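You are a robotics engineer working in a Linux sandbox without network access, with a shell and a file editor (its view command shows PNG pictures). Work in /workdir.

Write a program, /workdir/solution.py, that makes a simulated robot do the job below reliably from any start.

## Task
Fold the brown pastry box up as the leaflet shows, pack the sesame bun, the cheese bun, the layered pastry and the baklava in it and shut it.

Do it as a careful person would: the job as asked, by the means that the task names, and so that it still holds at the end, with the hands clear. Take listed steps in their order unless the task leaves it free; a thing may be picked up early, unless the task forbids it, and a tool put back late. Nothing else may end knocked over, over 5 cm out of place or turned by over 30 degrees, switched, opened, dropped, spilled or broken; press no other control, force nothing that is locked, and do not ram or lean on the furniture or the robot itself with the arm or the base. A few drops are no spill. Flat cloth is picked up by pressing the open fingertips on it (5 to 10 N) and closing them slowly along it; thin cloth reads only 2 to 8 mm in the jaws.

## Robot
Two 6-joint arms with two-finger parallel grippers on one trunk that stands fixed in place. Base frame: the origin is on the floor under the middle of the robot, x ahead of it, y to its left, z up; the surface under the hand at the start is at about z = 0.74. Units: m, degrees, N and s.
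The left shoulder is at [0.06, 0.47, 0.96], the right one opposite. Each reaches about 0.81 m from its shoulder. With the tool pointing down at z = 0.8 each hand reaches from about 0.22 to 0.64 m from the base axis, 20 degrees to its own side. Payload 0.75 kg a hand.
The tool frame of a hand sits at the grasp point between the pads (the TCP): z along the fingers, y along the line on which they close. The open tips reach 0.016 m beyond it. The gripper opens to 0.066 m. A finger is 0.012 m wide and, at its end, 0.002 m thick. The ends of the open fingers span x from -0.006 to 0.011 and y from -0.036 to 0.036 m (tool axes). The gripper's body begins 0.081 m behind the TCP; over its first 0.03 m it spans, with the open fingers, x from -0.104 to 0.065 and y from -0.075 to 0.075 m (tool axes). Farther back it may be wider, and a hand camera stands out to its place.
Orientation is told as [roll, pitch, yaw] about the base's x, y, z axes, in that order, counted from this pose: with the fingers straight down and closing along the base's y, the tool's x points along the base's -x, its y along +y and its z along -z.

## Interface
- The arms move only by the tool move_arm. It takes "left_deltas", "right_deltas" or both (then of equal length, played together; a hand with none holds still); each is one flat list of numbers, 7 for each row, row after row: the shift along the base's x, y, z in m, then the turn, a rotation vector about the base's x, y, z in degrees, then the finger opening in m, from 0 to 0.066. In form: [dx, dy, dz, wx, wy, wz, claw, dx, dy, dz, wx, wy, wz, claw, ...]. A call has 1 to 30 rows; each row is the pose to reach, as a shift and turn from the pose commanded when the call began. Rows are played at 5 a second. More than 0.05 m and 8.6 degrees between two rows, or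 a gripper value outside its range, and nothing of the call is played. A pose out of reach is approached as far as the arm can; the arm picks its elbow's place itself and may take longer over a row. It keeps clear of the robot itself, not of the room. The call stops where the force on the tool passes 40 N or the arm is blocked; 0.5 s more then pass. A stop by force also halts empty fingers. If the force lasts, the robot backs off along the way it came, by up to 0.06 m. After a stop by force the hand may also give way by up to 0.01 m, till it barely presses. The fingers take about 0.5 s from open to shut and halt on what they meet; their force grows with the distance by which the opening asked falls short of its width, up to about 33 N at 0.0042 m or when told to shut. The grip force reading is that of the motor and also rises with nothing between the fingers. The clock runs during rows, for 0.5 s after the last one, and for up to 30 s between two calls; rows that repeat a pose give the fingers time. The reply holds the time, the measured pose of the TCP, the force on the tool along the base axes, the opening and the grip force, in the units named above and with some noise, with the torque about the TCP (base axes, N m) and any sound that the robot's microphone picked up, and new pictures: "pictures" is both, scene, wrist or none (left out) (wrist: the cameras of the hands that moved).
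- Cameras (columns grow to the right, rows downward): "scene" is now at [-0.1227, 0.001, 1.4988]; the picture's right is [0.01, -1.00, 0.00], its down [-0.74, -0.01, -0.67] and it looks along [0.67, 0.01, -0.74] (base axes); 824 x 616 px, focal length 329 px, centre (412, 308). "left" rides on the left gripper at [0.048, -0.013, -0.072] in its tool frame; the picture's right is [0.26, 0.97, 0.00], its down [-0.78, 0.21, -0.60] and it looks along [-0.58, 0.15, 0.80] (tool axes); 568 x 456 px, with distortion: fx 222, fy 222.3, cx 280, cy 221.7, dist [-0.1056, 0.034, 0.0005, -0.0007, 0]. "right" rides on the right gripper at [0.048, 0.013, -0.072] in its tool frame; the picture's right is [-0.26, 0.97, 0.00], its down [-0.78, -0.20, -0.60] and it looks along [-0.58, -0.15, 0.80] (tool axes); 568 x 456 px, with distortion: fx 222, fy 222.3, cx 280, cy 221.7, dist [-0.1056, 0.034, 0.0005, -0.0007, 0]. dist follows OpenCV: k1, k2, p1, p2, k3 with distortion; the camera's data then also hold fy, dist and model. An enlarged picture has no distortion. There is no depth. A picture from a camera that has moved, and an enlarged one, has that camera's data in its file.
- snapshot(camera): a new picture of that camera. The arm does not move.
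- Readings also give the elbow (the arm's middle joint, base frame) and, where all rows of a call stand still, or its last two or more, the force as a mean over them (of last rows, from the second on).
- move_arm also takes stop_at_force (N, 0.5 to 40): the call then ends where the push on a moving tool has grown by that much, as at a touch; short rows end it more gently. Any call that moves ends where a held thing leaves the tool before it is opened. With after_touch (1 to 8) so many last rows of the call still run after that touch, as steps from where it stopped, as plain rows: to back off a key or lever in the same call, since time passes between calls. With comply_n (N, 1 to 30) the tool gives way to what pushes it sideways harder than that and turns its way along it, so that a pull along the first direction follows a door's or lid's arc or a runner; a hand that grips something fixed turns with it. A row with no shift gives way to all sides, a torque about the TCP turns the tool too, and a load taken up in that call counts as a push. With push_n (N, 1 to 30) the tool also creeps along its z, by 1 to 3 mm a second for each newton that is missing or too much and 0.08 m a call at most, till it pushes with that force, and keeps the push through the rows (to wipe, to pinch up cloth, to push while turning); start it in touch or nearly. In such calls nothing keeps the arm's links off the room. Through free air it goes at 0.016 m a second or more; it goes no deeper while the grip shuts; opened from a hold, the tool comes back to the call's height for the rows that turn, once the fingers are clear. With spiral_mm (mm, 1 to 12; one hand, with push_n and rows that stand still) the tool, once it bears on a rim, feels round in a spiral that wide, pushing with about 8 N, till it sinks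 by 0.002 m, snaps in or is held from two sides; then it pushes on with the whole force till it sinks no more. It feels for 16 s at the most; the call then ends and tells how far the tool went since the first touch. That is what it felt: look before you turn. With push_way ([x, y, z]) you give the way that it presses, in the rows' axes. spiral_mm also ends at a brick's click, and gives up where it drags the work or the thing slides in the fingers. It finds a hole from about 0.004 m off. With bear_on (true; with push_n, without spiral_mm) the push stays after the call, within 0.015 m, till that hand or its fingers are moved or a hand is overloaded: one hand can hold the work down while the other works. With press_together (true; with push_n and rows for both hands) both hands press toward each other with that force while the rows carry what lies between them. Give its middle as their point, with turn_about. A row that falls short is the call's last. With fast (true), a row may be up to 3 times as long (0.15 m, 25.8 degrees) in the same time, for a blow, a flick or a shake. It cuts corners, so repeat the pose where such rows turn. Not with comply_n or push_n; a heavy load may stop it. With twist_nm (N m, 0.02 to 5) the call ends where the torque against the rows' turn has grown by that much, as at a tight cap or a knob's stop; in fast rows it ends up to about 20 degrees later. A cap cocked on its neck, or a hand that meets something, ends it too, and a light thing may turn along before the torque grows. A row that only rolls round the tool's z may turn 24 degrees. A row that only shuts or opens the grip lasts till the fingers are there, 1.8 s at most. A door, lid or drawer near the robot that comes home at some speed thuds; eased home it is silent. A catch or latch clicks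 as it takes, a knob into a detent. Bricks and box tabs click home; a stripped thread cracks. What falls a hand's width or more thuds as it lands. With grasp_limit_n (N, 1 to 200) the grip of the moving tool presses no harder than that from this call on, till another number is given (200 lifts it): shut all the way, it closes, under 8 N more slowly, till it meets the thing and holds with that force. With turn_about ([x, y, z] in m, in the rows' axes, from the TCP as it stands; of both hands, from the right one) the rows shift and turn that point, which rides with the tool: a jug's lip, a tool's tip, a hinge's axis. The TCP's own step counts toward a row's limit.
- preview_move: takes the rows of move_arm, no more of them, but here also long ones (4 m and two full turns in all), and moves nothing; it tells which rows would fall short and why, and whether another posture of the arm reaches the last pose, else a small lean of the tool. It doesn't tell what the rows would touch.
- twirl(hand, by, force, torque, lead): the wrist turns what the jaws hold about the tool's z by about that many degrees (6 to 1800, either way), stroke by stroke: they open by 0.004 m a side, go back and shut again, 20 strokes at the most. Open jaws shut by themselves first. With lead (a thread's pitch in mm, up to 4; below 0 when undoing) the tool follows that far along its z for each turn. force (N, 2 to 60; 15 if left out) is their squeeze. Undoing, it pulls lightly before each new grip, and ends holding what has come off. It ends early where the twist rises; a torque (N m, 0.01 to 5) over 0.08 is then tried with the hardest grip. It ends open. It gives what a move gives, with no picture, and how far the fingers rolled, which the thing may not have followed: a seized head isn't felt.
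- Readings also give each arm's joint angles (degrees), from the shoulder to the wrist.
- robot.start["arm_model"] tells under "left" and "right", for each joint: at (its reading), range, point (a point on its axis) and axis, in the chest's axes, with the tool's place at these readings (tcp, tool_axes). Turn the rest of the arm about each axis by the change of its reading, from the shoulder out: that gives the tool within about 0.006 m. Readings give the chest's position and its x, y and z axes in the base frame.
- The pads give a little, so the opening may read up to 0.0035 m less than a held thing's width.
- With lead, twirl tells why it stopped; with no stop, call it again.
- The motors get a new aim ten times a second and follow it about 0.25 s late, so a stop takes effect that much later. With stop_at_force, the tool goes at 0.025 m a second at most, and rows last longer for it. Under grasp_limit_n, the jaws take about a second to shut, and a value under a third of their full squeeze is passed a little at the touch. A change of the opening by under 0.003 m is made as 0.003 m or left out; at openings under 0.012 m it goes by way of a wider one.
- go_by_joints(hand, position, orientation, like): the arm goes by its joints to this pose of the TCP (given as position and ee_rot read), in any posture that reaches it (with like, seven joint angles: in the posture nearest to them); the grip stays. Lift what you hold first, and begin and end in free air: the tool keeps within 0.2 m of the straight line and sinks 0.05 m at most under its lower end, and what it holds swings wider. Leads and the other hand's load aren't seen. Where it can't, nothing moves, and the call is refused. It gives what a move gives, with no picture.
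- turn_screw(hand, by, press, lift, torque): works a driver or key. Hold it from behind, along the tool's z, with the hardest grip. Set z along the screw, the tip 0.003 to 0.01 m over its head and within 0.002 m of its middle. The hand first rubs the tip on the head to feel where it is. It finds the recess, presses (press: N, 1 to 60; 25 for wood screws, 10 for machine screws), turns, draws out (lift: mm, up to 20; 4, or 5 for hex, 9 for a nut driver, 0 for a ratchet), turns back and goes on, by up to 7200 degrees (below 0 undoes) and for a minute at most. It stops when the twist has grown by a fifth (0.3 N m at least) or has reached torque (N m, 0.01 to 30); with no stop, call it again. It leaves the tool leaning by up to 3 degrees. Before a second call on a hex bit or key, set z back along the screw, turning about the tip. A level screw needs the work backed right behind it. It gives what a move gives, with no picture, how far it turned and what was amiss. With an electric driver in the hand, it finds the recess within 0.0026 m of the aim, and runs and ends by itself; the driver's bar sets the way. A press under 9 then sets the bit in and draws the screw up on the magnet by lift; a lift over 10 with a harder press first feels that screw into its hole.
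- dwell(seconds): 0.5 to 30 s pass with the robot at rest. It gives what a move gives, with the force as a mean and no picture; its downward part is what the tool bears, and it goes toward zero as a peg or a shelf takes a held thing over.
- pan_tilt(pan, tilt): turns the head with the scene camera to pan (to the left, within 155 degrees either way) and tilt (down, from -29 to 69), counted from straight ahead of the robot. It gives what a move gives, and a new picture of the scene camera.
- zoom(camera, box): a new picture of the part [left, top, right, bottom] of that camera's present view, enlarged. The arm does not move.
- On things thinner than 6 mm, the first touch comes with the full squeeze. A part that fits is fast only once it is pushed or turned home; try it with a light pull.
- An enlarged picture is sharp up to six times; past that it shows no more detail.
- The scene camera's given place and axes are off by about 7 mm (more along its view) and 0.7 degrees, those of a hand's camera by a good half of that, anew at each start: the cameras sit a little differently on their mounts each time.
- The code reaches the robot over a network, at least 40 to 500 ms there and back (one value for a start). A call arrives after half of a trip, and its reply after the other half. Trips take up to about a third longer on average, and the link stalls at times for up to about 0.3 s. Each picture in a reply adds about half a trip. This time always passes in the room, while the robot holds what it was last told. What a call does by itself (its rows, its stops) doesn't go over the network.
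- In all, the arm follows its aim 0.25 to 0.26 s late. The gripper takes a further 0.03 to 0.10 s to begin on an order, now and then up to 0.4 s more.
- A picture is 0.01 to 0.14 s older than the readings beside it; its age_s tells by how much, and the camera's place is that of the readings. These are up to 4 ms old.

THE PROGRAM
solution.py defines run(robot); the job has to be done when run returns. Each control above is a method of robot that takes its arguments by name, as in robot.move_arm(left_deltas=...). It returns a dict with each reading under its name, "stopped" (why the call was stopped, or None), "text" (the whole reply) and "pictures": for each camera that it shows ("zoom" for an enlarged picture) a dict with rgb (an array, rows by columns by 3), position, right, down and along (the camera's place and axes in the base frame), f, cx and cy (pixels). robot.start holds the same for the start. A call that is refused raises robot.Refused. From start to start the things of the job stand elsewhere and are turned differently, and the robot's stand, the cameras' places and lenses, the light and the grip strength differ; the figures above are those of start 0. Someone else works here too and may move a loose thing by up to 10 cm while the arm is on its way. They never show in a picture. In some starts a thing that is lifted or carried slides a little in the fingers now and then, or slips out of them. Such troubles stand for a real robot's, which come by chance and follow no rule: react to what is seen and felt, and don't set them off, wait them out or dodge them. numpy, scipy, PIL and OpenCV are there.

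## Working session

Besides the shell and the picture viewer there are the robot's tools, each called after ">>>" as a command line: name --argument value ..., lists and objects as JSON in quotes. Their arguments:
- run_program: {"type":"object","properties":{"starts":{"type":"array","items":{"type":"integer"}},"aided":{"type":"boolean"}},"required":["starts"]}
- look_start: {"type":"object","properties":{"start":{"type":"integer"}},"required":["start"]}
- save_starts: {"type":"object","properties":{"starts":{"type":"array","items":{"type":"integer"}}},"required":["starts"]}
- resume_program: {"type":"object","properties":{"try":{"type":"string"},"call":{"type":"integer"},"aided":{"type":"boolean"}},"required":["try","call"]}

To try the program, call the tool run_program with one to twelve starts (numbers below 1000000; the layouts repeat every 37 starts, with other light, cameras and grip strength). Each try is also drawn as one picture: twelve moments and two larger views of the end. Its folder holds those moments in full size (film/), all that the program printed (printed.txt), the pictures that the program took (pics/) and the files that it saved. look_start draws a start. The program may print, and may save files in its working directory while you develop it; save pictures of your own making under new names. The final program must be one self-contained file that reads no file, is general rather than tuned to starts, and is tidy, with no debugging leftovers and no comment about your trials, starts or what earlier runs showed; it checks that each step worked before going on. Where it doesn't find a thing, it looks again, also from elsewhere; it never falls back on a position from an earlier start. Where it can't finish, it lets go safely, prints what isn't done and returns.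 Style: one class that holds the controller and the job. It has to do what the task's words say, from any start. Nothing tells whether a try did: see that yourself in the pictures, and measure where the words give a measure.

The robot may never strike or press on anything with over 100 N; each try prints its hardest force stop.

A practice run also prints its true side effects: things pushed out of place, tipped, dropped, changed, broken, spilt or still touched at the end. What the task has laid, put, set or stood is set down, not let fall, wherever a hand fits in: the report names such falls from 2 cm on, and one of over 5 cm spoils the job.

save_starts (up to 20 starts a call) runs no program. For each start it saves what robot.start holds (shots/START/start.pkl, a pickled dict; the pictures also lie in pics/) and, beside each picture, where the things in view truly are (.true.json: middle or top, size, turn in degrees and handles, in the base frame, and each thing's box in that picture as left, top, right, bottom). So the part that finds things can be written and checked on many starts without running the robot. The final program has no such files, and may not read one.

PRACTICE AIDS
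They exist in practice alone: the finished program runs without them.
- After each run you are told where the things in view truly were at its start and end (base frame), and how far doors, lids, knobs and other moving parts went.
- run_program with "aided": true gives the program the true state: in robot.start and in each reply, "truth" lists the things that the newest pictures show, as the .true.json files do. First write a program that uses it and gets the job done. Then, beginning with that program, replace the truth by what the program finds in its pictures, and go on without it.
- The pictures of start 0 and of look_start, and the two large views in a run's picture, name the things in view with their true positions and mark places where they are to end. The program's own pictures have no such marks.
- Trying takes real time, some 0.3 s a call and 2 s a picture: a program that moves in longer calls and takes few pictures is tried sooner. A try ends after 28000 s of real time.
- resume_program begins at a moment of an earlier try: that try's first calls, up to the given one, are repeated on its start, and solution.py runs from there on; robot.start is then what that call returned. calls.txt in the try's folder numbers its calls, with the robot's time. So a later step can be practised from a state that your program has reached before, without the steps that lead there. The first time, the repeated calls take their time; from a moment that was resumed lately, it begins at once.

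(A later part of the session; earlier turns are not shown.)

>>> run_program --starts '[8,45,82,119,156,193]' --aided true

```text
start 8: the program ran to its end; ended at 84 s after 37 calls; force stops 0; side effects: pastry box is still touched; pastry box right side is still touched; picture: runs/014_start8/film.png
truly, at the start (base frame, m): brown pastry box middle [0.357, 0.08, 0.741], turned -9.0 degrees; sesame bun middle [0.424, -0.33, 0.759], turned 119.0 degrees; brown pastry box inside top [0.357, 0.082, 0.743], turned -9.0 degrees; cheese bun middle [0.293, -0.31, 0.759], turned 119.0 degrees; layered pastry middle [0.384, -0.259, 0.757], turned 119.0 degrees; baklava middle [0.333, -0.381, 0.756], turned 119.0 degrees; pastry pan middle [0.358, -0.32, 0.744], turned 119.0 degrees; brown pastry box front wall middle [0.337, -0.037, 0.741], turned to -0.0 degrees (shut 90.0, open 0.0); brown pastry box wall top middle [0.332, -0.066, 0.741], turned to -0.0 degrees (shut 90.0, open 0.0); brown pastry box left front ear middle [0.226, -0.017, 0.741], turned to -0.0 degrees (shut 90.0, open 0.0); brown pastry box inner wall middle [0.328, -0.095, 0.741], turned to -0.0 degrees (shut 90.0, open 0.0); brown pastry box left side middle [0.245, 0.099, 0.741], turned to 0.0 degrees (shut 90.0, open 0.0); brown pastry box right front ear middle [0.449, -0.054, 0.741], turned to -0.0 degrees (shut 90.0, open 0.0); brown pastry box right side middle [0.468, 0.062, 0.741], turned to 0.0 degrees (shut 90.0, open 0.0); brown pastry box back wall middle [0.376, 0.197, 0.741], turned to -0.0 degrees (shut 90.0, open 0.0); brown pastry box left back ear middle [0.264, 0.215, 0.741], turned to 0.0 degrees (shut 90.0, open 0.0)
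truly, at the end (base frame, m): brown pastry box middle [0.355, 0.08, 0.741], turned -9.0 degrees; brown pastry box inside top [0.355, 0.081, 0.743], turned -9.0 degrees; cheese bun middle [0.293, -0.31, 0.759], turned 119.0 degrees; layered pastry middle [0.384, -0.259, 0.757], turned 119.0 degrees; baklava middle [0.333, -0.381, 0.756], turned 119.0 degrees; brown pastry box left side middle [0.243, 0.097, 0.742], turned to 0.0 degrees (shut 90.0, open 0.0); brown pastry box right side middle [0.445, 0.066, 0.768], turned to 79.0 degrees (shut 90.0, open 0.0); brown pastry box right back ear middle [0.463, 0.182, 0.768], turned to -0.0 degrees (shut 90.0, open 0.0); brown pastry box left back ear middle [0.261, 0.213, 0.742], turned to 0.0 degrees (shut 90.0, open 0.0); brown pastry box back wall middle [0.373, 0.197, 0.741], turned to 0.0 degrees (shut 90.0, open 0.0); brown pastry box left front ear middle [0.225, -0.019, 0.742], turned to 0.0 degrees (shut 90.0, open 0.0); brown pastry box front wall middle [0.336, -0.037, 0.742], turned to 0.0 degrees (shut 90.0, open 0.0); brown pastry box right front ear middle [0.427, -0.051, 0.768], turned to -0.0 degrees (shut 90.0, open 0.0); brown pastry box wall top middle [0.332, -0.067, 0.742], turned to -0.0 degrees (shut 90.0, open 0.0); pastry box leaflet middle [0.633, 0.135, 0.873], turned -92.0 degrees; brown pastry box right lid wing middle [0.493, 0.296, 0.742], turned to 0.0 degrees (shut 90.0, open 0.0)
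truly, parts that move: brown pastry box front wall turns from 90 (shut) to 0 (open) degrees: -0 at the start, -0 to -0 on the way, 0 at the end; brown pastry box wall top turns from 90 (shut) to 0 (open) degrees: -0 at the start, -0 to -0 on the way, -0 at the end; brown pastry box left front ear turns from 90 (shut) to 0 (open) degrees: -0 at the start, -0 to -0 on the way, 0 at the end; brown pastry box inner wall turns from 90 (shut) to 0 (open) degrees: -0 at the start, -0 to -0 on the way, -0 at the end; brown pastry box left side turns from 90 (shut) to 0 (open) degrees: 0 at the start, 0 to 0 on the way, 0 at the end; brown pastry box right front ear turns from 90 (shut) to 0 (open) degrees: -0 at the start, -0 to -0 on the way, -0 at the end; brown pastry box right side turns from 90 (shut) to 0 (open) degrees: 0 at the start, 0 to 133.9 on the way, 79 at the end; brown pastry box back wall turns from 90 (shut) to 0 (open) degrees: -0 at the start, -0 to -0 on the way, 0 at the end
  72   2  24 154]
   box [0.355, 0.08, 0.741] -9.0 0 {'right side': 6.0}
RESULT 15 20 2 6.0
   box [0.355, 0.08, 0.741] -9.0 0 {'right side': 6.0}
TRY 15 20 2
[19] touch k=2 off=-4.7 l p [0.5134 0.1092 0.7401] err [-0.5  0.2  0.1] rerr [ 0.1 -0.1 -0.5] F [ 5.7 -4.3  3.4] g 0.0655 q [ 35  65  39  12  87 115]
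[20]  l p [0.4998 0.1122 0.7406] err [-0.3  4.6  0.6] rerr [ 0.2 -0.2 -0.5] F [16.8  0.6  2.5] g 0.0662 q [ 36  61  48  12  82 114]
[20]  r p [0.3076 0.1218 0.7421] err [-1.5 -0.7 -0.9] rerr [-0.5 -0.   0.3] F [-8.5  0.5 31. ] g 0.0 q [ 67  52  72   2  24 155]
[21]  l p [0.4855 0.1141 0.773 ] err [-1.9 -0.1 -2.4] rerr [ 0.4  0.3 -0.4] F [14.  -4.8 -1.9] g 0.0659 q [ 36  55  54  12  83 115]
[21]  r p [0.3075 0.1218 0.7421] err [-1.6 -0.7 -0.9] rerr [-0.6 -0.   0.4] F [-7.1  1.7 29.4] g 0.0 q [ 67  52  72   2  24 155]
   box [0.355, 0.08, 0.741] -9.0 0 {'right side': 45.7}
RESULT 15 20 2 45.7
[22]  l p [0.4724 0.1158 0.7828] err [ 4.9  3.  -0.4] rerr [-0.3 -0.7  0.2] F [10.6 -5.1 -0.1] g 0.0659 q [ 37  50  61  12  79 116]
   box [0.355, 0.08, 0.741] -9.0 0 {'right side': 63.6}
[23]  l p [0.4945 0.1094 0.7545] err [2.4 0.5 1.1] rerr [-0.4 -0.6 -0.5] F [-3.7  2.2  1.1] g 0.0659 q [ 36  58  50  12  82 115]
   box [0.355, 0.08, 0.741] -9.0 0 {'right side': 30.9}
SPRING 63.6 30.9 30.9
[25]  l p [0.4481 0.1183 0.783 ] err [-0.1  2.5 -4.5] rerr [ 0.2  0.1 -0.4] F [ 9.7 -5.  -2.9] g 0.0659 q [ 38  46  68  13  77 116]
   box [0.355, 0.08, 0.741] -9.0 0 {'right side': 92.2}
[26]  l p [0.484  0.1103 0.7698] err [ 1.  -0.1 -1.3] rerr [-0.2 -0.4 -0.4] F [-6.   4.5  0.9] g 0.0659 q [ 37  54  54  12  82 115]
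   box [0.355, 0.08, 0.741] -9.0 0 {'right side': 46.7}
SPRING 92.2 46.7 46.7
[28]  l p [0.4335 0.12   0.7805] err [ 0.8  1.7 -4.3] rerr [ 0.1 -0.2 -0.2] F [ 8.5 -5.4 -2. ] g 0.0659 q [ 40  44  73  13  73 116]
   box [0.355, 0.08, 0.741] -9.0 0 {'right side': 112.6}
[29]  l p [0.4727 0.1131 0.7798] err [ 1.8  0.9 -1.6] rerr [-0.3 -0.3 -0.2] F [-6.9  3.5  1.6] g 0.0659 q [ 37  51  60  12  80 115]
   box [0.355, 0.08, 0.741] -9.0 0 {'right side': 62.3}
SPRING 112.6 62.3 61.4
[31]  l p [0.4199 0.1224 0.7731] err [ 0.9  1.9 -3.6] rerr [ 0.2 -0.1 -0.5] F [ 7.5 -4.7 -0.8] g 0.0659 q [ 40  42  78  13  70 116]
   box [0.355, 0.08, 0.741] -9.0 0 {'right side': 133.9}
[32]  l p [0.4578 0.1157 0.7863] err [ 1.7  1.1 -0.5] rerr [-0.2 -0.2 -0.1] F [-4.9  4.3  0.3] g 0.0659 q [ 38  47  65  13  78 116]
   box [0.355, 0.08, 0.741] -9.0 0 {'right side': 80.0}
SPRING 133.9 80.0 79.1

start 45: the program ran to its end; ended at 78 s after 37 calls; force stops 0; side effects: pastry box is still touched; pastry box right side is still touched; picture: runs/014_start45/film.png
truly, at the start (base frame, m): brown pastry box middle [0.357, 0.08, 0.741], turned -9.0 degrees; sesame bun middle [0.424, -0.33, 0.759], turned 119.0 degrees; brown pastry box inside top [0.357, 0.082, 0.743], turned -9.0 degrees; cheese bun middle [0.293, -0.309, 0.759], turned 119.0 degrees; layered pastry middle [0.384, -0.259, 0.757], turned 119.0 degrees; baklava middle [0.333, -0.381, 0.756], turned 119.0 degrees; brown pastry box front wall middle [0.337, -0.037, 0.741], turned to -0.0 degrees (shut 90.0, open 0.0); brown pastry box left front ear middle [0.226, -0.017, 0.741], turned to -0.0 degrees (shut 90.0, open 0.0); brown pastry box wall top middle [0.332, -0.066, 0.741], turned to -0.0 degrees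 (shut 90.0, open 0.0); brown pastry box inner wall middle [0.328, -0.095, 0.741], turned to -0.0 degrees (shut 90.0, open 0.0); brown pastry box left side middle [0.245, 0.099, 0.741], turned to 0.0 degrees (shut 90.0, open 0.0); pastry pan middle [0.358, -0.32, 0.744], turned 119.0 degrees; brown pastry box right front ear middle [0.449, -0.054, 0.741], turned to -0.0 degrees (shut 90.0, open 0.0); brown pastry box right side middle [0.468, 0.062, 0.741], turned to 0.0 degrees (shut 90.0, open 0.0); brown pastry box back wall middle [0.376, 0.197, 0.741], turned to -0.0 degrees (shut 90.0, open 0.0); brown pastry box left back ear middle [0.264, 0.215, 0.741], turned to 0.0 degrees (shut 90.0, open 0.0)
truly, at the end (base frame, m): brown pastry box middle [0.355, 0.083, 0.741], turned -9.0 degrees; brown pastry box inside top [0.355, 0.085, 0.743], turned -9.0 degrees; cheese bun middle [0.293, -0.309, 0.759], turned 119.0 degrees; layered pastry middle [0.384, -0.259, 0.757], turned 119.0 degrees; baklava middle [0.333, -0.381, 0.756], turned 119.0 degrees; brown pastry box left side middle [0.243, 0.101, 0.742], turned to 0.0 degrees (shut 90.0, open 0.0); brown pastry box right side middle [0.445, 0.069, 0.768], turned to 80.1 degrees (shut 90.0, open 0.0); brown pastry box right back ear middle [0.463, 0.185, 0.768], turned to 0.0 degrees (shut 90.0, open 0.0); brown pastry box left back ear middle [0.262, 0.217, 0.742], turned to 0.1 degrees (shut 90.0, open 0.0); brown pastry box back wall middle [0.373, 0.2, 0.741], turned to 0.0 degrees (shut 90.0, open 0.0); brown pastry box left front ear middle [0.225, -0.015, 0.742], turned to 0.0 degrees (shut 90.0, open 0.0); brown pastry box front wall middle [0.337, -0.033, 0.742], turned to 0.0 degrees (shut 90.0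, open 0.0); brown pastry box right front ear middle [0.427, -0.047, 0.768], turned to 0.0 degrees (shut 90.0, open 0.0); brown pastry box wall top middle [0.332, -0.063, 0.742], turned to -0.0 degrees (shut 90.0, open 0.0); pastry box leaflet middle [0.633, 0.135, 0.873], turned -92.0 degrees; brown pastry box right lid wing middle [0.493, 0.299, 0.742], turned to 0.0 degrees (shut 90.0, open 0.0)
truly, parts that move: brown pastry box front wall turns from 90 (shut) to 0 (open) degrees: -0 at the start, -0 to 0.1 on the way, 0 at the end; brown pastry box left front ear turns from 90 (shut) to 0 (open) degrees: -0 at the start, -0 to -0 on the way, 0 at the end; brown pastry box wall top turns from 90 (shut) to 0 (open) degrees: -0 at the start, -0 to -0 on the way, -0 at the end; brown pastry box inner wall turns from 90 (shut) to 0 (open) degrees: -0 at the start, -0 to -0 on the way, -0 at the end; brown pastry box left side turns from 90 (shut) to 0 (open) degrees: 0 at the start, 0 to 0 on the way, 0 at the end; brown pastry box right front ear turns from 90 (shut) to 0 (open) degrees: -0 at the start, -0 to -0 on the way, 0 at the end; brown pastry box right side turns from 90 (shut) to 0 (open) degrees: 0 at the start, 0 to 133.2 on the way, 80.1 at the end; brown pastry box back wall turns from 90 (shut) to 0 (open) degrees: -0 at the start, -0 to -0 on the way, 0 at the end
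  24 156]
   box [0.355, 0.083, 0.741] -9.0 0 {'right side': 7.9}
RESULT 15 20 2 7.9
   box [0.355, 0.083, 0.741] -9.0 0 {'right side': 7.9}
TRY 15 20 2
[19] touch k=2 off=-4.8 l p [0.5119 0.1104 0.7402] err [-0.4  0.2  0.2] rerr [-0.  -0.1 -0.2] F [ 1.2 -3.1  0.8] g 0.0659 q [ 35  64  40  12  86 115]
[20]  l p [0.4983 0.1116 0.7408] err [-1.8  1.   0.8] rerr [ 0.2  0.1 -0.6] F [24.4 -4.7  2. ] g 0.0659 q [ 36  61  48  12  83 114]
[20]  r p [0.306  0.1224 0.7421] err [-1.8  0.1 -0.9] rerr [-0.5 -0.   0.2] F [-9.1 -1.4 32.7] g 0.0 q [ 67  52  72   1  24 156]
[21]  l p [0.4827 0.1138 0.773 ] err [-3.2  0.2 -2.5] rerr [ 0.4  0.5 -0.5] F [12.4 -4.6 -2.1] g 0.0659 q [ 37  54  54  12  83 115]
[21]  r p [0.306  0.1224 0.742 ] err [-1.8  0.1 -1. ] rerr [-0.5 -0.   0.2] F [-7.7 -1.8 32.2] g 0.0 q [ 67  52  72   1  24 156]
   box [0.355, 0.083, 0.741] -9.0 0 {'right side': 48.1}
RESULT 15 20 2 48.1
[22]  l p [0.4688 0.1163 0.7823] err [ 1.3  0.5 -0.9] rerr [-0.4 -0.6 -0.2] F [10.3 -5.7 -1.4] g 0.0659 q [ 37  49  62  12  79 115]
   box [0.355, 0.083, 0.741] -9.0 0 {'right side': 66.8}
[23]  l p [0.4932 0.1116 0.7545] err [ 1.1 -0.3  1. ] rerr [-0.1 -0.6 -0.4] F [-6.1  4.5  1.5] g 0.0659 q [ 36  58  51  12  82 115]
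   box [0.355, 0.083, 0.741] -9.0 0 {'right side': 32.3}
SPRING 66.8 32.3 32.3
[25]  l p [0.4481 0.1192 0.7827] err [-0.1  0.4 -4.8] rerr [-0.1 -0.1 -0.3] F [ 9.2 -5.4 -2.1] g 0.0659 q [ 38  46  69  13  76 116]
   box [0.355, 0.083, 0.741] -9.0 0 {'right side': 92.1}
[26]  l p [0.4843 0.1136 0.7719] err [1.2 0.3 0.8] rerr [ 0.  -0.5 -0.4] F [-6.   4.5  2. ] g 0.0659 q [ 37  54  55  12  81 115]
   box [0.355, 0.083, 0.741] -9.0 0 {'right side': 46.6}
SPRING 92.1 46.6 45.9
[28]  l p [0.4325 0.1219 0.7814] err [-0.2  0.6 -3.3] rerr [ 0.2 -0.2 -0.1] F [ 8.4 -5.7 -1.1] g 0.0659 q [ 39  43  74  13  73 116]
   box [0.355, 0.083, 0.741] -9.0 0 {'right side': 113.2}
[29]  l p [0.4722 0.1162 0.7822] err [1.2 1.  0.9] rerr [ 0.  -0.4 -0.2] F [-5.4  4.3  1.3] g 0.0659 q [ 37  50  60  12  80 115]
   box [0.355, 0.083, 0.741] -9.0 0 {'right side': 63.4}
SPRING 113.2 63.4 62.6
[31]  l p [0.42   0.1248 0.7733] err [ 1.   1.3 -3.4] rerr [ 0.2 -0.2 -0. ] F [ 8.3 -4.1 -0.6] g 0.0659 q [ 40  42  78  13  70 116]
   box [0.355, 0.083, 0.741] -9.0 0 {'right side': 133.2}
[32]  l p [0.4568 0.1182 0.7866] err [ 0.7  0.6 -0.2] rerr [-0.  -0.2  0.2] F [-5.4  4.5  1. ] g 0.0659 q [ 38  47  66  13  78 116]
   box [0.355, 0.083, 0.741] -9.0 0 {'right side': 81.0}
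SPRING 133.2 81.0 80.1

start 82: the program ran to its end; ended at 90 s after 37 calls; force stops 0; side effects: pastry box is still touched; pastry box right side is still touched; picture: runs/014_start82/film.png
truly, at the start (base frame, m): brown pastry box middle [0.357, 0.08, 0.741], turned -9.0 degrees; sesame bun middle [0.424, -0.33, 0.759], turned 119.0 degrees; brown pastry box inside top [0.357, 0.082, 0.743], turned -9.0 degrees; cheese bun middle [0.293, -0.31, 0.759], turned 119.0 degrees; layered pastry middle [0.384, -0.259, 0.757], turned 119.0 degrees; baklava middle [0.333, -0.381, 0.756], turned 119.0 degrees; pastry pan middle [0.358, -0.32, 0.744], turned 119.0 degrees; brown pastry box front wall middle [0.337, -0.037, 0.741], turned to -0.0 degrees (shut 90.0, open 0.0); brown pastry box left front ear middle [0.226, -0.017, 0.741], turned to -0.0 degrees (shut 90.0, open 0.0); brown pastry box wall top middle [0.332, -0.066, 0.741], turned to -0.0 degrees (shut 90.0, open 0.0); brown pastry box inner wall middle [0.328, -0.095, 0.741], turned to -0.0 degrees (shut 90.0, open 0.0); brown pastry box left side middle [0.245, 0.099, 0.741], turned to 0.0 degrees (shut 90.0, open 0.0); brown pastry box right front ear middle [0.449, -0.054, 0.741], turned to -0.0 degrees (shut 90.0, open 0.0); brown pastry box right side middle [0.468, 0.062, 0.741], turned to 0.0 degrees (shut 90.0, open 0.0); brown pastry box left back ear middle [0.264, 0.215, 0.741], turned to 0.0 degrees (shut 90.0, open 0.0); brown pastry box back wall middle [0.376, 0.197, 0.741], turned to -0.0 degrees (shut 90.0, open 0.0)
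truly, at the end (base frame, m): brown pastry box middle [0.353, 0.083, 0.741], turned -9.0 degrees; brown pastry box inside top [0.353, 0.084, 0.743], turned -9.0 degrees; cheese bun middle [0.293, -0.31, 0.759], turned 119.0 degrees; layered pastry middle [0.384, -0.259, 0.757], turned 119.0 degrees; baklava middle [0.333, -0.381, 0.756], turned 119.0 degrees; brown pastry box left side middle [0.241, 0.1, 0.742], turned to 0.0 degrees (shut 90.0, open 0.0); brown pastry box right side middle [0.443, 0.069, 0.768], turned to 80.1 degrees (shut 90.0, open 0.0); brown pastry box right back ear middle [0.461, 0.185, 0.768], turned to 0.0 degrees (shut 90.0, open 0.0); brown pastry box left back ear middle [0.259, 0.216, 0.742], turned to 0.1 degrees (shut 90.0, open 0.0); brown pastry box back wall middle [0.371, 0.2, 0.741], turned to 0.0 degrees (shut 90.0, open 0.0); brown pastry box left front ear middle [0.223, -0.016, 0.742], turned to 0.0 degrees (shut 90.0, open 0.0); brown pastry box front wall middle [0.335, -0.034, 0.742], turned to 0.1 degrees (shut 90.0, open 0.0); brown pastry box right front ear middle [0.425, -0.047, 0.768], turned to -0.0 degrees (shut 90.0, open 0.0); brown pastry box wall top middle [0.33, -0.064, 0.742], turned to -0.0 degrees (shut 90.0, open 0.0); pastry box leaflet middle [0.632, 0.135, 0.873], turned -92.0 degrees; brown pastry box right lid wing middle [0.49, 0.299, 0.742], turned to 0.0 degrees (shut 90.0, open 0.0)
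truly, parts that move: brown pastry box front wall turns from 90 (shut) to 0 (open) degrees: -0 at the start, -0 to 0.2 on the way, 0.1 at the end; brown pastry box left front ear turns from 90 (shut) to 0 (open) degrees: -0 at the start, -0 to -0 on the way, 0 at the end; brown pastry box wall top turns from 90 (shut) to 0 (open) degrees: -0 at the start, -0 to -0 on the way, -0 at the end; brown pastry box inner wall turns from 90 (shut) to 0 (open) degrees: -0 at the start, -0 to -0 on the way, -0 at the end; brown pastry box left side turns from 90 (shut) to 0 (open) degrees: 0 at the start, 0 to 0 on the way, 0 at the end; brown pastry box right front ear turns from 90 (shut) to 0 (open) degrees: -0 at the start, -0 to -0 on the way, -0 at the end; brown pastry box right side turns from 90 (shut) to 0 (open) degrees: 0 at the start, 0 to 132.8 on the way, 80.1 at the end; brown pastry box left back ear turns from 90 (shut) to 0 (open) degrees: 0 at the start, 0 to 0.1 on the way, 0.1 at the end
72   2  24 156]
   box [0.353, 0.081, 0.741] -9.0 0 {'right side': 8.2}
RESULT 15 20 2 8.2
   box [0.353, 0.081, 0.741] -9.0 0 {'right side': 8.2}
TRY 15 20 2
[19] touch k=2 off=-4.7 l p [0.5102 0.1091 0.74  ] err [-0.2  0.1 -0. ] rerr [ 0.3 -0.  -0.6] F [ 3.7 -3.4  3.5] g 0.0653 q [ 36  64  40  12  86 115]
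[20]  l p [0.4953 0.1089 0.7407] err [-2.8  0.3  0.7] rerr [ 0.4  0.3 -1. ] F [23.6 -3.4  4.2] g 0.0661 q [ 36  61  48  12  83 115]
[20]  r p [0.3041 0.1234 0.7422] err [-3.  -0.3 -0.8] rerr [-0.1 -0.1  0.1] F [-7.1  0.1 31.7] g 0.0 q [ 67  52  72   1  23 156]
[21]  l p [0.4804 0.111  0.772 ] err [-2.4  0.1 -3.4] rerr [ 0.4  0.6 -0.5] F [13.3 -4.5 -0.6] g 0.066 q [ 37  54  54  12  83 116]
[21]  r p [0.3041 0.1234 0.7422] err [-3.  -0.3 -0.8] rerr [-0.1 -0.1  0.1] F [-7.3  0.9 30. ] g 0.0 q [ 67  52  72   1  23 156]
   box [0.353, 0.081, 0.741] -9.0 0 {'right side': 46.9}
RESULT 15 20 2 46.9
[22]  l p [0.4676 0.1131 0.7811] err [ 2.1 -0.7 -2.1] rerr [-0.2 -0.5 -0.3] F [ 8.5 -5.3 -2.8] g 0.066 q [ 38  50  61  12  79 116]
   box [0.353, 0.081, 0.741] -9.0 0 {'right side': 64.8}
[23]  l p [0.491  0.1098 0.7547] err [ 0.8 -0.1  1.3] rerr [-0.3 -0.1 -0.2] F [-6.7  4.   2.1] g 0.066 q [ 36  57  52  12  82 115]
   box [0.352, 0.082, 0.741] -9.0 0 {'right side': 32.4}
SPRING 64.8 32.4 32.4
[25]  l p [0.4455 0.1179 0.7823] err [-0.8  1.  -5.2] rerr [ 0.2  0.1 -0.1] F [10.5 -4.8 -2.4] g 0.066 q [ 39  46  69  13  76 116]
   box [0.353, 0.082, 0.741] -9.0 0 {'right side': 92.0}
[26]  l p [0.4819 0.1118 0.7717] err [0.8 0.4 0.6] rerr [ 0.1 -0.3 -0.3] F [-6.4  4.   0.9] g 0.066 q [ 37  54  55  12  81 115]
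   box [0.353, 0.082, 0.741] -9.0 0 {'right side': 47.1}
SPRING 92.0 47.1 47.1
[28]  l p [0.4305 0.1182 0.7835] err [-0.2 -1.1 -1.2] rerr [-0.2 -0.2 -0.6] F [ 6.9 -5.2  1.3] g 0.066 q [ 40  43  74  13  73 116]
   box [0.353, 0.082, 0.741] -9.0 0 {'right side': 111.3}
[29]  l p [0.4701 0.1134 0.7811] err [ 1.1  0.1 -0.2] rerr [ 0.1 -0.3 -0.5] F [-4.5  2.   0.8] g 0.066 q [ 38  50  60  12  80 116]
   box [0.353, 0.082, 0.741] -9.0 0 {'right side': 62.4}
SPRING 111.3 62.4 61.8
[31]  l p [0.4177 0.122  0.7738] err [ 0.7  0.5 -2.9] rerr [-0.  -0.1 -0.3] F [ 5.4 -3.4 -0.8] g 0.066 q [ 40  42  78  14  70 116]
   box [0.353, 0.083, 0.741] -9.0 0 {'right side': 132.8}
[32]  l p [0.4543 0.1167 0.7866] err [ 0.2  1.1 -0.2] rerr [ 0.  -0.4  0.1] F [-5.5  3.6  0.6] g 0.066 q [ 38  47  66  13  77 116]
   box [0.353, 0.083, 0.741] -9.0 0 {'right side': 81.3}
SPRING 132.8 81.3 80.1

start 119: the program ran to its end; ended at 84 s after 38 calls; force stops 0; side effects: pastry box is still touched; pastry box right side is still touched; picture: runs/014_start119/film.png
truly, at the start (base frame, m): brown pastry box middle [0.357, 0.08, 0.741], turned -9.0 degrees; sesame bun middle [0.424, -0.33, 0.759], turned 119.0 degrees; brown pastry box inside top [0.357, 0.082, 0.743], turned -9.0 degrees; cheese bun middle [0.293, -0.309, 0.759], turned 119.0 degrees; layered pastry middle [0.384, -0.259, 0.757], turned 119.0 degrees; baklava middle [0.333, -0.381, 0.756], turned 119.0 degrees; brown pastry box front wall middle [0.337, -0.037, 0.741], turned to -0.0 degrees (shut 90.0, open 0.0); brown pastry box left front ear middle [0.226, -0.017, 0.741], turned to -0.0 degrees (shut 90.0, open 0.0); brown pastry box wall top middle [0.332, -0.066, 0.741], turned to -0.0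 degrees (shut 90.0, open 0.0); brown pastry box inner wall middle [0.328, -0.095, 0.741], turned to -0.0 degrees (shut 90.0, open 0.0); brown pastry box left side middle [0.245, 0.099, 0.741], turned to 0.0 degrees (shut 90.0, open 0.0); pastry pan middle [0.358, -0.32, 0.744], turned 119.0 degrees; brown pastry box right front ear middle [0.449, -0.054, 0.741], turned to -0.0 degrees (shut 90.0, open 0.0); brown pastry box right side middle [0.468, 0.062, 0.741], turned to 0.0 degrees (shut 90.0, open 0.0); brown pastry box back wall middle [0.376, 0.197, 0.741], turned to -0.0 degrees (shut 90.0, open 0.0); brown pastry box left back ear middle [0.264, 0.215, 0.741], turned to 0.0 degrees (shut 90.0, open 0.0)
truly, at the end (base frame, m): brown pastry box middle [0.355, 0.083, 0.741], turned -9.0 degrees; brown pastry box inside top [0.355, 0.085, 0.743], turned -9.0 degrees; cheese bun middle [0.293, -0.309, 0.759], turned 119.0 degrees; layered pastry middle [0.384, -0.259, 0.757], turned 119.0 degrees; baklava middle [0.333, -0.381, 0.756], turned 119.0 degrees; brown pastry box left side middle [0.243, 0.101, 0.742], turned to 0.0 degrees (shut 90.0, open 0.0); brown pastry box right side middle [0.445, 0.069, 0.768], turned to 79.7 degrees (shut 90.0, open 0.0); brown pastry box right back ear middle [0.463, 0.186, 0.768], turned to -0.0 degrees (shut 90.0, open 0.0); brown pastry box left back ear middle [0.261, 0.217, 0.742], turned to 0.1 degrees (shut 90.0, open 0.0); brown pastry box back wall middle [0.373, 0.2, 0.741], turned to 0.0 degrees (shut 90.0, open 0.0); brown pastry box left front ear middle [0.225, -0.015, 0.742], turned to 0.0 degrees (shut 90.0, open 0.0); brown pastry box front wall middle [0.337, -0.034, 0.742], turned to 0.0 degrees (shut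 90.0, open 0.0); brown pastry box right front ear middle [0.427, -0.047, 0.768], turned to -0.0 degrees (shut 90.0, open 0.0); brown pastry box wall top middle [0.332, -0.063, 0.742], turned to -0.0 degrees (shut 90.0, open 0.0); pastry box leaflet middle [0.627, 0.136, 0.873], turned -93.0 degrees; brown pastry box right lid wing middle [0.493, 0.3, 0.742], turned to 0.0 degrees (shut 90.0, open 0.0)
truly, parts that move: brown pastry box front wall turns from 90 (shut) to 0 (open) degrees: -0 at the start, -0 to -0 on the way, 0 at the end; brown pastry box left front ear turns from 90 (shut) to 0 (open) degrees: -0 at the start, -0 to -0 on the way, 0 at the end; brown pastry box wall top turns from 90 (shut) to 0 (open) degrees: -0 at the start, -0 to -0 on the way, -0 at the end; brown pastry box inner wall turns from 90 (shut) to 0 (open) degrees: -0 at the start, -0 to -0 on the way, -0 at the end; brown pastry box left side turns from 90 (shut) to 0 (open) degrees: 0 at the start, 0 to 0 on the way, 0 at the end; brown pastry box right front ear turns from 90 (shut) to 0 (open) degrees: -0 at the start, -0 to -0 on the way, -0 at the end; brown pastry box right side turns from 90 (shut) to 0 (open) degrees: 0 at the start, 0 to 134 on the way, 79.7 at the end; brown pastry box back wall turns from 90 (shut) to 0 (open) degrees: -0 at the start, -0 to -0 on the way, 0 at the end
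  24 155]
   box [0.355, 0.083, 0.741] -9.0 0 {'right side': 9.3}
RESULT 8 20 0 9.3
   box [0.355, 0.083, 0.741] -9.0 0 {'right side': 9.3}
TRY 8 20 0
[20] touch k=2 off=-3.0 l p [0.5143 0.1105 0.7402] err [-0.3  0.2  0.2] rerr [ 0.1 -0.2 -0.3] F [ 2.2 -2.3  1.9] g 0.0655 q [ 36  58  54   9  73 114]
[21]  l p [0.4995 0.1129 0.7409] err [-0.6  2.3  0.9] rerr [ 0.1 -0.1 -0. ] F [21.6 -1.7  2.4] g 0.0661 q [ 37  55  60  10  70 115]
[21]  r p [0.3065 0.1228 0.742 ] err [-1.9  0.5 -1. ] rerr [-0.4 -0.   0.2] F [-8.5 -1.  32.2] g 0.0 q [ 67  52  72   2  24 155]
[22]  l p [0.4836 0.1151 0.7721] err [-3.4  0.2 -3.5] rerr [ 0.3  0.4 -0.3] F [12.9 -4.  -0.6] g 0.0661 q [ 38  49  65  10  71 115]
[22]  r p [0.3064 0.1228 0.7421] err [-2.   0.5 -0.9] rerr [-0.3  0.1  0.1] F [-8.3  0.5 30.6] g 0.0 q [ 67  52  72   2  24 155]
   box [0.355, 0.083, 0.741] -9.0 0 {'right side': 48.5}
RESULT 8 20 0 48.5
[23]  l p [0.4698 0.1174 0.7808] err [ 2.3  1.6 -2.3] rerr [-0.2 -0.4  0. ] F [ 9.5 -4.9 -3.2] g 0.0661 q [ 38  45  71  10  68 116]
   box [0.355, 0.083, 0.741] -9.0 0 {'right side': 66.9}
[24]  l p [0.4941 0.1126 0.7532] err [ 2.   0.7 -0.2] rerr [ 0.1 -0.4 -0.2] F [-5.5  3.9  0.3] g 0.0661 q [ 37  52  62   9  70 115]
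   box [0.355, 0.083, 0.741] -9.0 0 {'right side': 32.4}
SPRING 66.9 32.4 32.4
[26]  l p [0.4484 0.1204 0.7819] err [ 0.1  1.6 -5.6] rerr [ 0.3 -0.2 -0.3] F [ 8.1 -4.3 -2.3] g 0.0661 q [ 40  42  77  10  65 117]
   box [0.355, 0.083, 0.741] -9.0 0 {'right side': 92.2}
[27]  l p [0.4848 0.1141 0.7715] err [1.7 0.7 0.4] rerr [-0.  -0.5 -0.3] F [-5.1  3.8  0.4] g 0.0661 q [ 38  48  66  10  70 115]
   box [0.355, 0.083, 0.741] -9.0 0 {'right side': 47.3}
SPRING 92.2 47.3 46.6
[29]  l p [0.4339 0.1221 0.7835] err [ 1.2  0.8 -1.2] rerr [ 0.  -0.2 -0. ] F [ 7.1 -3.7  1.2] g 0.0661 q [ 41  39  82  10  63 117]
   box [0.355, 0.083, 0.741] -9.0 0 {'right side': 111.1}
[30]  l p [0.473  0.1157 0.7806] err [ 2.   0.5 -0.7] rerr [-0.2 -0.5 -0.2] F [-4.6  2.9  0.4] g 0.0661 q [ 38  45  70  10  68 116]
   box [0.355, 0.083, 0.741] -9.0 0 {'right side': 63.4}
SPRING 111.1 63.4 62.7
[32]  l p [0.4198 0.1245 0.773 ] err [ 0.7  1.  -3.8] rerr [ 0.  -0.1 -0. ] F [ 6.8 -4.6 -0.2] g 0.0661 q [ 42  38  86  11  60 117]
   box [0.355, 0.083, 0.741] -9.0 0 {'right side': 134.0}
[33]  l p [0.458  0.118  0.7863] err [ 1.8  0.4 -0.5] rerr [-0.  -0.4 -0.2] F [-4.7  3.4  0.4] g 0.0661 q [ 39  42  74  10  67 116]
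   box [0.355, 0.083, 0.741] -9.0 0 {'right side': 80.7}
SPRING 134.0 80.7 79.7

start 156: the program ran to its end; ended at 75 s after 37 calls; force stops 0; side effects: pastry box is still touched; pastry box right side is still touched; picture: runs/014_start156/film.png
truly, at the start (base frame, m): brown pastry box middle [0.357, 0.08, 0.741], turned -9.0 degrees; sesame bun middle [0.424, -0.33, 0.759], turned 119.0 degrees; brown pastry box inside top [0.357, 0.082, 0.743], turned -9.0 degrees; cheese bun middle [0.293, -0.309, 0.759], turned 119.0 degrees; layered pastry middle [0.384, -0.259, 0.757], turned 119.0 degrees; baklava middle [0.333, -0.381, 0.756], turned 119.0 degrees; brown pastry box front wall middle [0.337, -0.037, 0.741], turned to -0.0 degrees (shut 90.0, open 0.0); brown pastry box wall top middle [0.332, -0.066, 0.741], turned to -0.0 degrees (shut 90.0, open 0.0); brown pastry box inner wall middle [0.328, -0.095, 0.741], turned to -0.0 degrees (shut 90.0, open 0.0); brown pastry box right front ear middle [0.449, -0.054, 0.741], turned to -0.0 degrees (shut 90.0, open 0.0); brown pastry box left front ear middle [0.226, -0.017, 0.741], turned to -0.0 degrees (shut 90.0, open 0.0); brown pastry box right side middle [0.468, 0.062, 0.741], turned to 0.0 degrees (shut 90.0, open 0.0); brown pastry box left side middle [0.245, 0.099, 0.741], turned to 0.0 degrees (shut 90.0, open 0.0); pastry pan middle [0.358, -0.32, 0.744], turned 119.0 degrees; brown pastry box back wall middle [0.376, 0.197, 0.741], turned to -0.0 degrees (shut 90.0, open 0.0); brown pastry box right back ear middle [0.487, 0.178, 0.741], turned to 0.0 degrees (shut 90.0, open 0.0)
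truly, at the end (base frame, m): brown pastry box middle [0.356, 0.084, 0.741], turned -9.0 degrees; brown pastry box inside top [0.356, 0.085, 0.743], turned -9.0 degrees; cheese bun middle [0.293, -0.309, 0.759], turned 119.0 degrees; brown pastry box left side middle [0.244, 0.101, 0.742], turned to 0.0 degrees (shut 90.0, open 0.0); brown pastry box right side middle [0.446, 0.07, 0.768], turned to 80.3 degrees (shut 90.0, open 0.0); brown pastry box right back ear middle [0.464, 0.186, 0.768], turned to -0.0 degrees (shut 90.0, open 0.0); brown pastry box left back ear middle [0.262, 0.217, 0.742], turned to 0.0 degrees (shut 90.0, open 0.0); brown pastry box back wall middle [0.374, 0.2, 0.741], turned to 0.0 degrees (shut 90.0, open 0.0); brown pastry box left front ear middle [0.226, -0.015, 0.742], turned to 0.0 degrees (shut 90.0, open 0.0); brown pastry box front wall middle [0.338, -0.033, 0.742], turned to 0.0 degrees (shut 90.0, open 0.0); brown pastry box right front ear middle [0.428, -0.047, 0.768], turned to -0.1 degrees (shut 90.0, open 0.0); brown pastry box wall top middle [0.333, -0.063, 0.742], turned to -0.0 degrees (shut 90.0, open 0.0); pastry box leaflet middle [0.633, 0.135, 0.873], turned -92.0 degrees; brown pastry box right lid wing middle [0.494, 0.3, 0.742], turned to 0.0 degrees (shut 90.0, open 0.0); brown pastry box lid middle [0.391, 0.312, 0.742], turned to -0.0 degrees (shut 90.0, open 0.0); brown pastry box inner wall middle [0.329, -0.092, 0.742], turned to -0.0 degrees (shut 90.0, open 0.0)
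truly, parts that move: brown pastry box front wall turns from 90 (shut) to 0 (open) degrees: -0 at the start, -0 to -0 on the way, 0 at the end; brown pastry box wall top turns from 90 (shut) to 0 (open) degrees: -0 at the start, -0 to -0 on the way, -0 at the end; brown pastry box inner wall turns from 90 (shut) to 0 (open) degrees: -0 at the start, -0 to -0 on the way, -0 at the end; brown pastry box right front ear turns from 90 (shut) to 0 (open) degrees: -0 at the start, -0.1 to -0 on the way, -0.1 at the end; brown pastry box left front ear turns from 90 (shut) to 0 (open) degrees: -0 at the start, -0 to -0 on the way, 0 at the end; brown pastry box right side turns from 90 (shut) to 0 (open) degrees: 0 at the start, 0 to 134.1 on the way, 80.3 at the end; brown pastry box left side turns from 90 (shut) to 0 (open) degrees: 0 at the start, 0 to 0 on the way, 0 at the end; brown pastry box back wall turns from 90 (shut) to 0 (open) degrees: -0 at the start, -0 to -0 on the way, 0 at the end
 72   1  23 157]
   box [0.357, 0.083, 0.741] -9.0 0 {'right side': 4.2}
RESULT 15 16 0 4.2
   box [0.357, 0.083, 0.741] -9.0 0 {'right side': 4.2}
TRY 15 16 0
[19] touch k=2 off=-5.0 l p [0.5162 0.1081 0.7402] err [-0.1 -0.   0.2] rerr [ 0.2 -0.1 -0.5] F [-9.2  4.9  3. ] g 0.0656 q [ 35  66  36  12  88 115]
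[20]  l p [0.5011 0.1132 0.7406] err [-1.   2.5  0.6] rerr [ 0.  -0.4 -0.5] F [17.  -0.9  0.4] g 0.066 q [ 36  61  48  12  82 114]
[20]  r p [0.3027 0.1245 0.7418] err [-1.4  0.5 -1.2] rerr [-0.3 -0.   0.1] F [-7.2 -2.8 31.7] g 0.0 q [ 67  52  72   1  24 156]
[21]  l p [0.488  0.1156 0.7725] err [-0.7  0.5 -2.8] rerr [ 0.2 -0.1 -0.2] F [14.7 -4.4 -1.2] g 0.066 q [ 36  54  54  12  83 115]
[21]  r p [0.3025 0.1246 0.7418] err [-1.6  0.6 -1.2] rerr [-0.3  0.1  0. ] F [-6.1 -3.1 30.3] g 0.0 q [ 67  52  72   1  24 156]
   box [0.356, 0.083, 0.741] -9.0 0 {'right side': 43.0}
RESULT 15 16 0 43.0
[22]  l p [0.4751 0.1176 0.7829] err [ 6.6  1.8 -0.3] rerr [-0.3 -0.9  0.3] F [ 9.7 -4.7 -1.2] g 0.066 q [ 37  50  61  12  79 116]
   box [0.356, 0.083, 0.741] -9.0 0 {'right side': 61.3}
[23]  l p [0.4957 0.113  0.7528] err [ 2.6  1.1 -0.6] rerr [ 0.1 -0.3 -0. ] F [-6.5  5.6  1.2] g 0.066 q [ 36  58  50  12  82 115]
   box [0.356, 0.083, 0.741] -9.0 0 {'right side': 29.3}
SPRING 61.3 29.3 29.3
[25]  l p [0.4486 0.1208 0.781 ] err [-0.6  2.  -6.5] rerr [ 0.4 -0.  -0.3] F [ 9.7 -4.9 -4.2] g 0.066 q [ 38  46  68  13  76 116]
   box [0.356, 0.083, 0.741] -9.0 0 {'right side': 92.8}
[26]  l p [0.4851 0.1141 0.7716] err [1.  0.8 0.5] rerr [ 0.  -0.4 -0.2] F [-6.7  4.6 -0.1] g 0.066 q [ 37  54  55  12  82 115]
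   box [0.356, 0.084, 0.741] -9.0 0 {'right side': 46.4}
SPRING 92.8 46.4 46.2
[28]  l p [0.4337 0.1227 0.7812] err [-0.   1.4 -3.5] rerr [ 0.2 -0.2 -0.1] F [ 8.4 -3.1 -0.7] g 0.066 q [ 39  43  74  13  73 116]
   box [0.356, 0.084, 0.741] -9.0 0 {'right side': 112.9}
[29]  l p [0.4729 0.1154 0.7804] err [ 0.9  0.2 -0.9] rerr [ 0.  -0.5 -0.2] F [-5.4  4.4  1.6] g 0.066 q [ 37  50  60  12  80 116]
   box [0.356, 0.084, 0.741] -9.0 0 {'right side': 63.2}
SPRING 112.9 63.2 62.5
[31]  l p [0.4202 0.1247 0.7728] err [ 0.2  1.2 -3.9] rerr [ 0.1 -0.5 -0. ] F [ 9.3 -4.6 -0.4] g 0.066 q [ 40  42  78  13  70 116]
   box [0.356, 0.084, 0.741] -9.0 0 {'right side': 134.1}
[32]  l p [0.4575 0.1183 0.786 ] err [ 0.4  0.7 -0.8] rerr [-0.2 -0.5  0.2] F [-4.6  3.9  0.9] g 0.066 q [ 38  47  66  13  77 116]
   box [0.356, 0.084, 0.741] -9.0 0 {'right side': 81.2}
SPRING 134.1 81.2 80.3

start 193: the program ran to its end; ended at 74 s after 37 calls; force stops 0; side effects: pastry box is still touched; pastry box right side is still touched; picture: runs/014_start193/film.png
truly, at the start (base frame, m): brown pastry box middle [0.357, 0.08, 0.741], turned -9.0 degrees; sesame bun middle [0.424, -0.33, 0.759], turned 119.0 degrees; brown pastry box inside top [0.357, 0.082, 0.743], turned -9.0 degrees; cheese bun middle [0.293, -0.31, 0.759], turned 119.0 degrees; layered pastry middle [0.384, -0.259, 0.757], turned 119.0 degrees; baklava middle [0.333, -0.381, 0.756], turned 119.0 degrees; brown pastry box front wall middle [0.337, -0.037, 0.741], turned to -0.0 degrees (shut 90.0, open 0.0); brown pastry box wall top middle [0.332, -0.066, 0.741], turned to -0.0 degrees (shut 90.0, open 0.0); brown pastry box inner wall middle [0.328, -0.095, 0.741], turned to -0.0 degrees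 (shut 90.0, open 0.0); brown pastry box right front ear middle [0.449, -0.054, 0.741], turned to -0.0 degrees (shut 90.0, open 0.0); brown pastry box left front ear middle [0.226, -0.017, 0.741], turned to -0.0 degrees (shut 90.0, open 0.0); brown pastry box right side middle [0.468, 0.062, 0.741], turned to 0.0 degrees (shut 90.0, open 0.0); brown pastry box left side middle [0.245, 0.099, 0.741], turned to 0.0 degrees (shut 90.0, open 0.0); brown pastry box back wall middle [0.376, 0.197, 0.741], turned to -0.0 degrees (shut 90.0, open 0.0); brown pastry box right back ear middle [0.487, 0.178, 0.741], turned to 0.0 degrees (shut 90.0, open 0.0); pastry pan middle [0.358, -0.32, 0.744], turned 119.0 degrees
truly, at the end (base frame, m): brown pastry box middle [0.354, 0.081, 0.741], turned -9.0 degrees; brown pastry box inside top [0.354, 0.083, 0.743], turned -9.0 degrees; cheese bun middle [0.293, -0.31, 0.759], turned 119.0 degrees; layered pastry middle [0.384, -0.259, 0.757], turned 119.0 degrees; baklava middle [0.333, -0.381, 0.756], turned 119.0 degrees; brown pastry box left side middle [0.242, 0.099, 0.742], turned to 0.0 degrees (shut 90.0, open 0.0); brown pastry box right side middle [0.444, 0.067, 0.768], turned to 79.8 degrees (shut 90.0, open 0.0); brown pastry box right back ear middle [0.462, 0.183, 0.768], turned to 0.0 degrees (shut 90.0, open 0.0); brown pastry box left back ear middle [0.26, 0.215, 0.742], turned to 0.0 degrees (shut 90.0, open 0.0); brown pastry box back wall middle [0.372, 0.198, 0.741], turned to 0.0 degrees (shut 90.0, open 0.0); brown pastry box left front ear middle [0.224, -0.017, 0.742], turned to 0.0 degrees (shut 90.0, open 0.0); brown pastry box front wall middle [0.336, -0.036, 0.742], turned to 0.0 degrees (shut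 90.0, open 0.0); brown pastry box right front ear middle [0.426, -0.049, 0.768], turned to -0.0 degrees (shut 90.0, open 0.0); brown pastry box wall top middle [0.331, -0.065, 0.742], turned to -0.0 degrees (shut 90.0, open 0.0); pastry box leaflet middle [0.633, 0.135, 0.873], turned -92.0 degrees; brown pastry box right lid wing middle [0.492, 0.297, 0.742], turned to 0.0 degrees (shut 90.0, open 0.0)
truly, parts that move: brown pastry box front wall turns from 90 (shut) to 0 (open) degrees: -0 at the start, -0 to -0 on the way, 0 at the end; brown pastry box wall top turns from 90 (shut) to 0 (open) degrees: -0 at the start, -0 to -0 on the way, -0 at the end; brown pastry box inner wall turns from 90 (shut) to 0 (open) degrees: -0 at the start, -0 to -0 on the way, -0 at the end; brown pastry box right front ear turns from 90 (shut) to 0 (open) degrees: -0 at the start, -0 to -0 on the way, -0 at the end; brown pastry box left front ear turns from 90 (shut) to 0 (open) degrees: -0 at the start, -0 to -0 on the way, 0 at the end; brown pastry box right side turns from 90 (shut) to 0 (open) degrees: 0 at the start, 0 to 133.7 on the way, 79.8 at the end; brown pastry box left side turns from 90 (shut) to 0 (open) degrees: 0 at the start, 0 to 0 on the way, 0 at the end; brown pastry box back wall turns from 90 (shut) to 0 (open) degrees: -0 at the start, -0 to -0 on the way, 0 at the end
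  24 155]
   box [0.355, 0.081, 0.741] -9.0 0 {'right side': 6.6}
RESULT 15 20 2 6.6
   box [0.355, 0.081, 0.741] -9.0 0 {'right side': 6.6}
TRY 15 20 2
[19] touch k=2 off=-4.7 l p [0.5161 0.1088 0.7405] err [ 0.5 -0.6  0.5] rerr [ 0.2 -0.3 -0.4] F [-7.9  4.9  3.1] g 0.0659 q [ 35  66  37  12  88 115]
[20]  l p [0.4984 0.1106 0.7408] err [-1.7  2.   0.8] rerr [ 0.5 -0.  -0.8] F [24.2 -4.1  3.5] g 0.0662 q [ 36  61  47  12  83 115]
[20]  r p [0.3065 0.1204 0.7419] err [-2.1 -1.2 -1.1] rerr [-0.6 -0.1  0.4] F [-8.   0.1 26.7] g 0.0 q [ 67  52  73   2  24 155]
[21]  l p [0.4832 0.1128 0.7732] err [-2.8  0.1 -2.3] rerr [ 0.2  0.2 -0.5] F [12.1 -4.6 -0.7] g 0.0659 q [ 37  54  54  12  83 115]
[21]  r p [0.3058 0.1202 0.742 ] err [-2.8 -1.4 -1. ] rerr [-0.7 -0.   0.4] F [-8.2  0.3 26. ] g 0.0 q [ 67  52  72   2  24 155]
   box [0.354, 0.081, 0.741] -9.0 0 {'right side': 46.4}
RESULT 15 20 2 46.4
[22]  l p [0.47   0.1151 0.7825] err [ 3.6  1.3 -0.7] rerr [-0.3 -0.8 -0.2] F [ 9.6 -4.2 -1.1] g 0.0659 q [ 37  49  62  12  79 115]
   box [0.354, 0.081, 0.741] -9.0 0 {'right side': 64.5}
[23]  l p [0.493  0.1105 0.7539] err [1.9 0.6 0.5] rerr [-0.3 -0.4 -0.4] F [-6.2  4.7  0.8] g 0.0659 q [ 36  58  51  12  82 115]
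   box [0.354, 0.081, 0.741] -9.0 0 {'right side': 30.7}
SPRING 64.5 30.7 30.7
[25]  l p [0.4465 0.1181 0.7816] err [-0.8  1.3 -5.9] rerr [-0.  -0.2 -0.3] F [ 9.6 -4.8 -3.2] g 0.0659 q [ 39  46  69  13  76 116]
   box [0.354, 0.081, 0.741] -9.0 0 {'right side': 92.9}
[26]  l p [0.4834 0.1119 0.7718] err [1.3 0.5 0.7] rerr [-0.1 -0.5 -0.2] F [-5.4  3.6  0.6] g 0.0659 q [ 37  54  55  12  81 115]
   box [0.354, 0.081, 0.741] -9.0 0 {'right side': 46.1}
SPRING 92.9 46.1 46.0
[28]  l p [0.432  0.12   0.7816] err [ 0.3  0.7 -3.1] rerr [ 0.1 -0.2 -0.4] F [ 8.1 -5.4 -1. ] g 0.0659 q [ 40  43  74  13  73 116]
   box [0.354, 0.081, 0.741] -9.0 0 {'right side': 112.4}
[29]  l p [0.4708 0.1142 0.7811] err [ 0.8  0.9 -0.3] rerr [-0.1 -0.7 -0.2] F [-5.1  3.9  1.6] g 0.0659 q [ 38  50  61  12  79 116]
   box [0.354, 0.081, 0.741] -9.0 0 {'right side': 63.5}
SPRING 112.4 63.5 62.8
[31]  l p [0.4189 0.1233 0.7732] err [ 0.8  1.8 -3.5] rerr [ 0.1 -0.2 -0.3] F [ 7.6 -4.  -1.1] g 0.0659 q [ 40  42  78  14  70 116]
   box [0.354, 0.081, 0.741] -9.0 0 {'right side': 133.7}
[32]  l p [0.4562 0.1171 0.7865] err [ 1.1  1.5 -0.3] rerr [ 0.1 -0.2  0.1] F [-4.7  3.7 -0.1] g 0.0659 q [ 38  47  66  13  78 116]
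   box [0.354, 0.081, 0.741] -9.0 0 {'right side': 80.6}
SPRING 133.7 80.6 79.8
```

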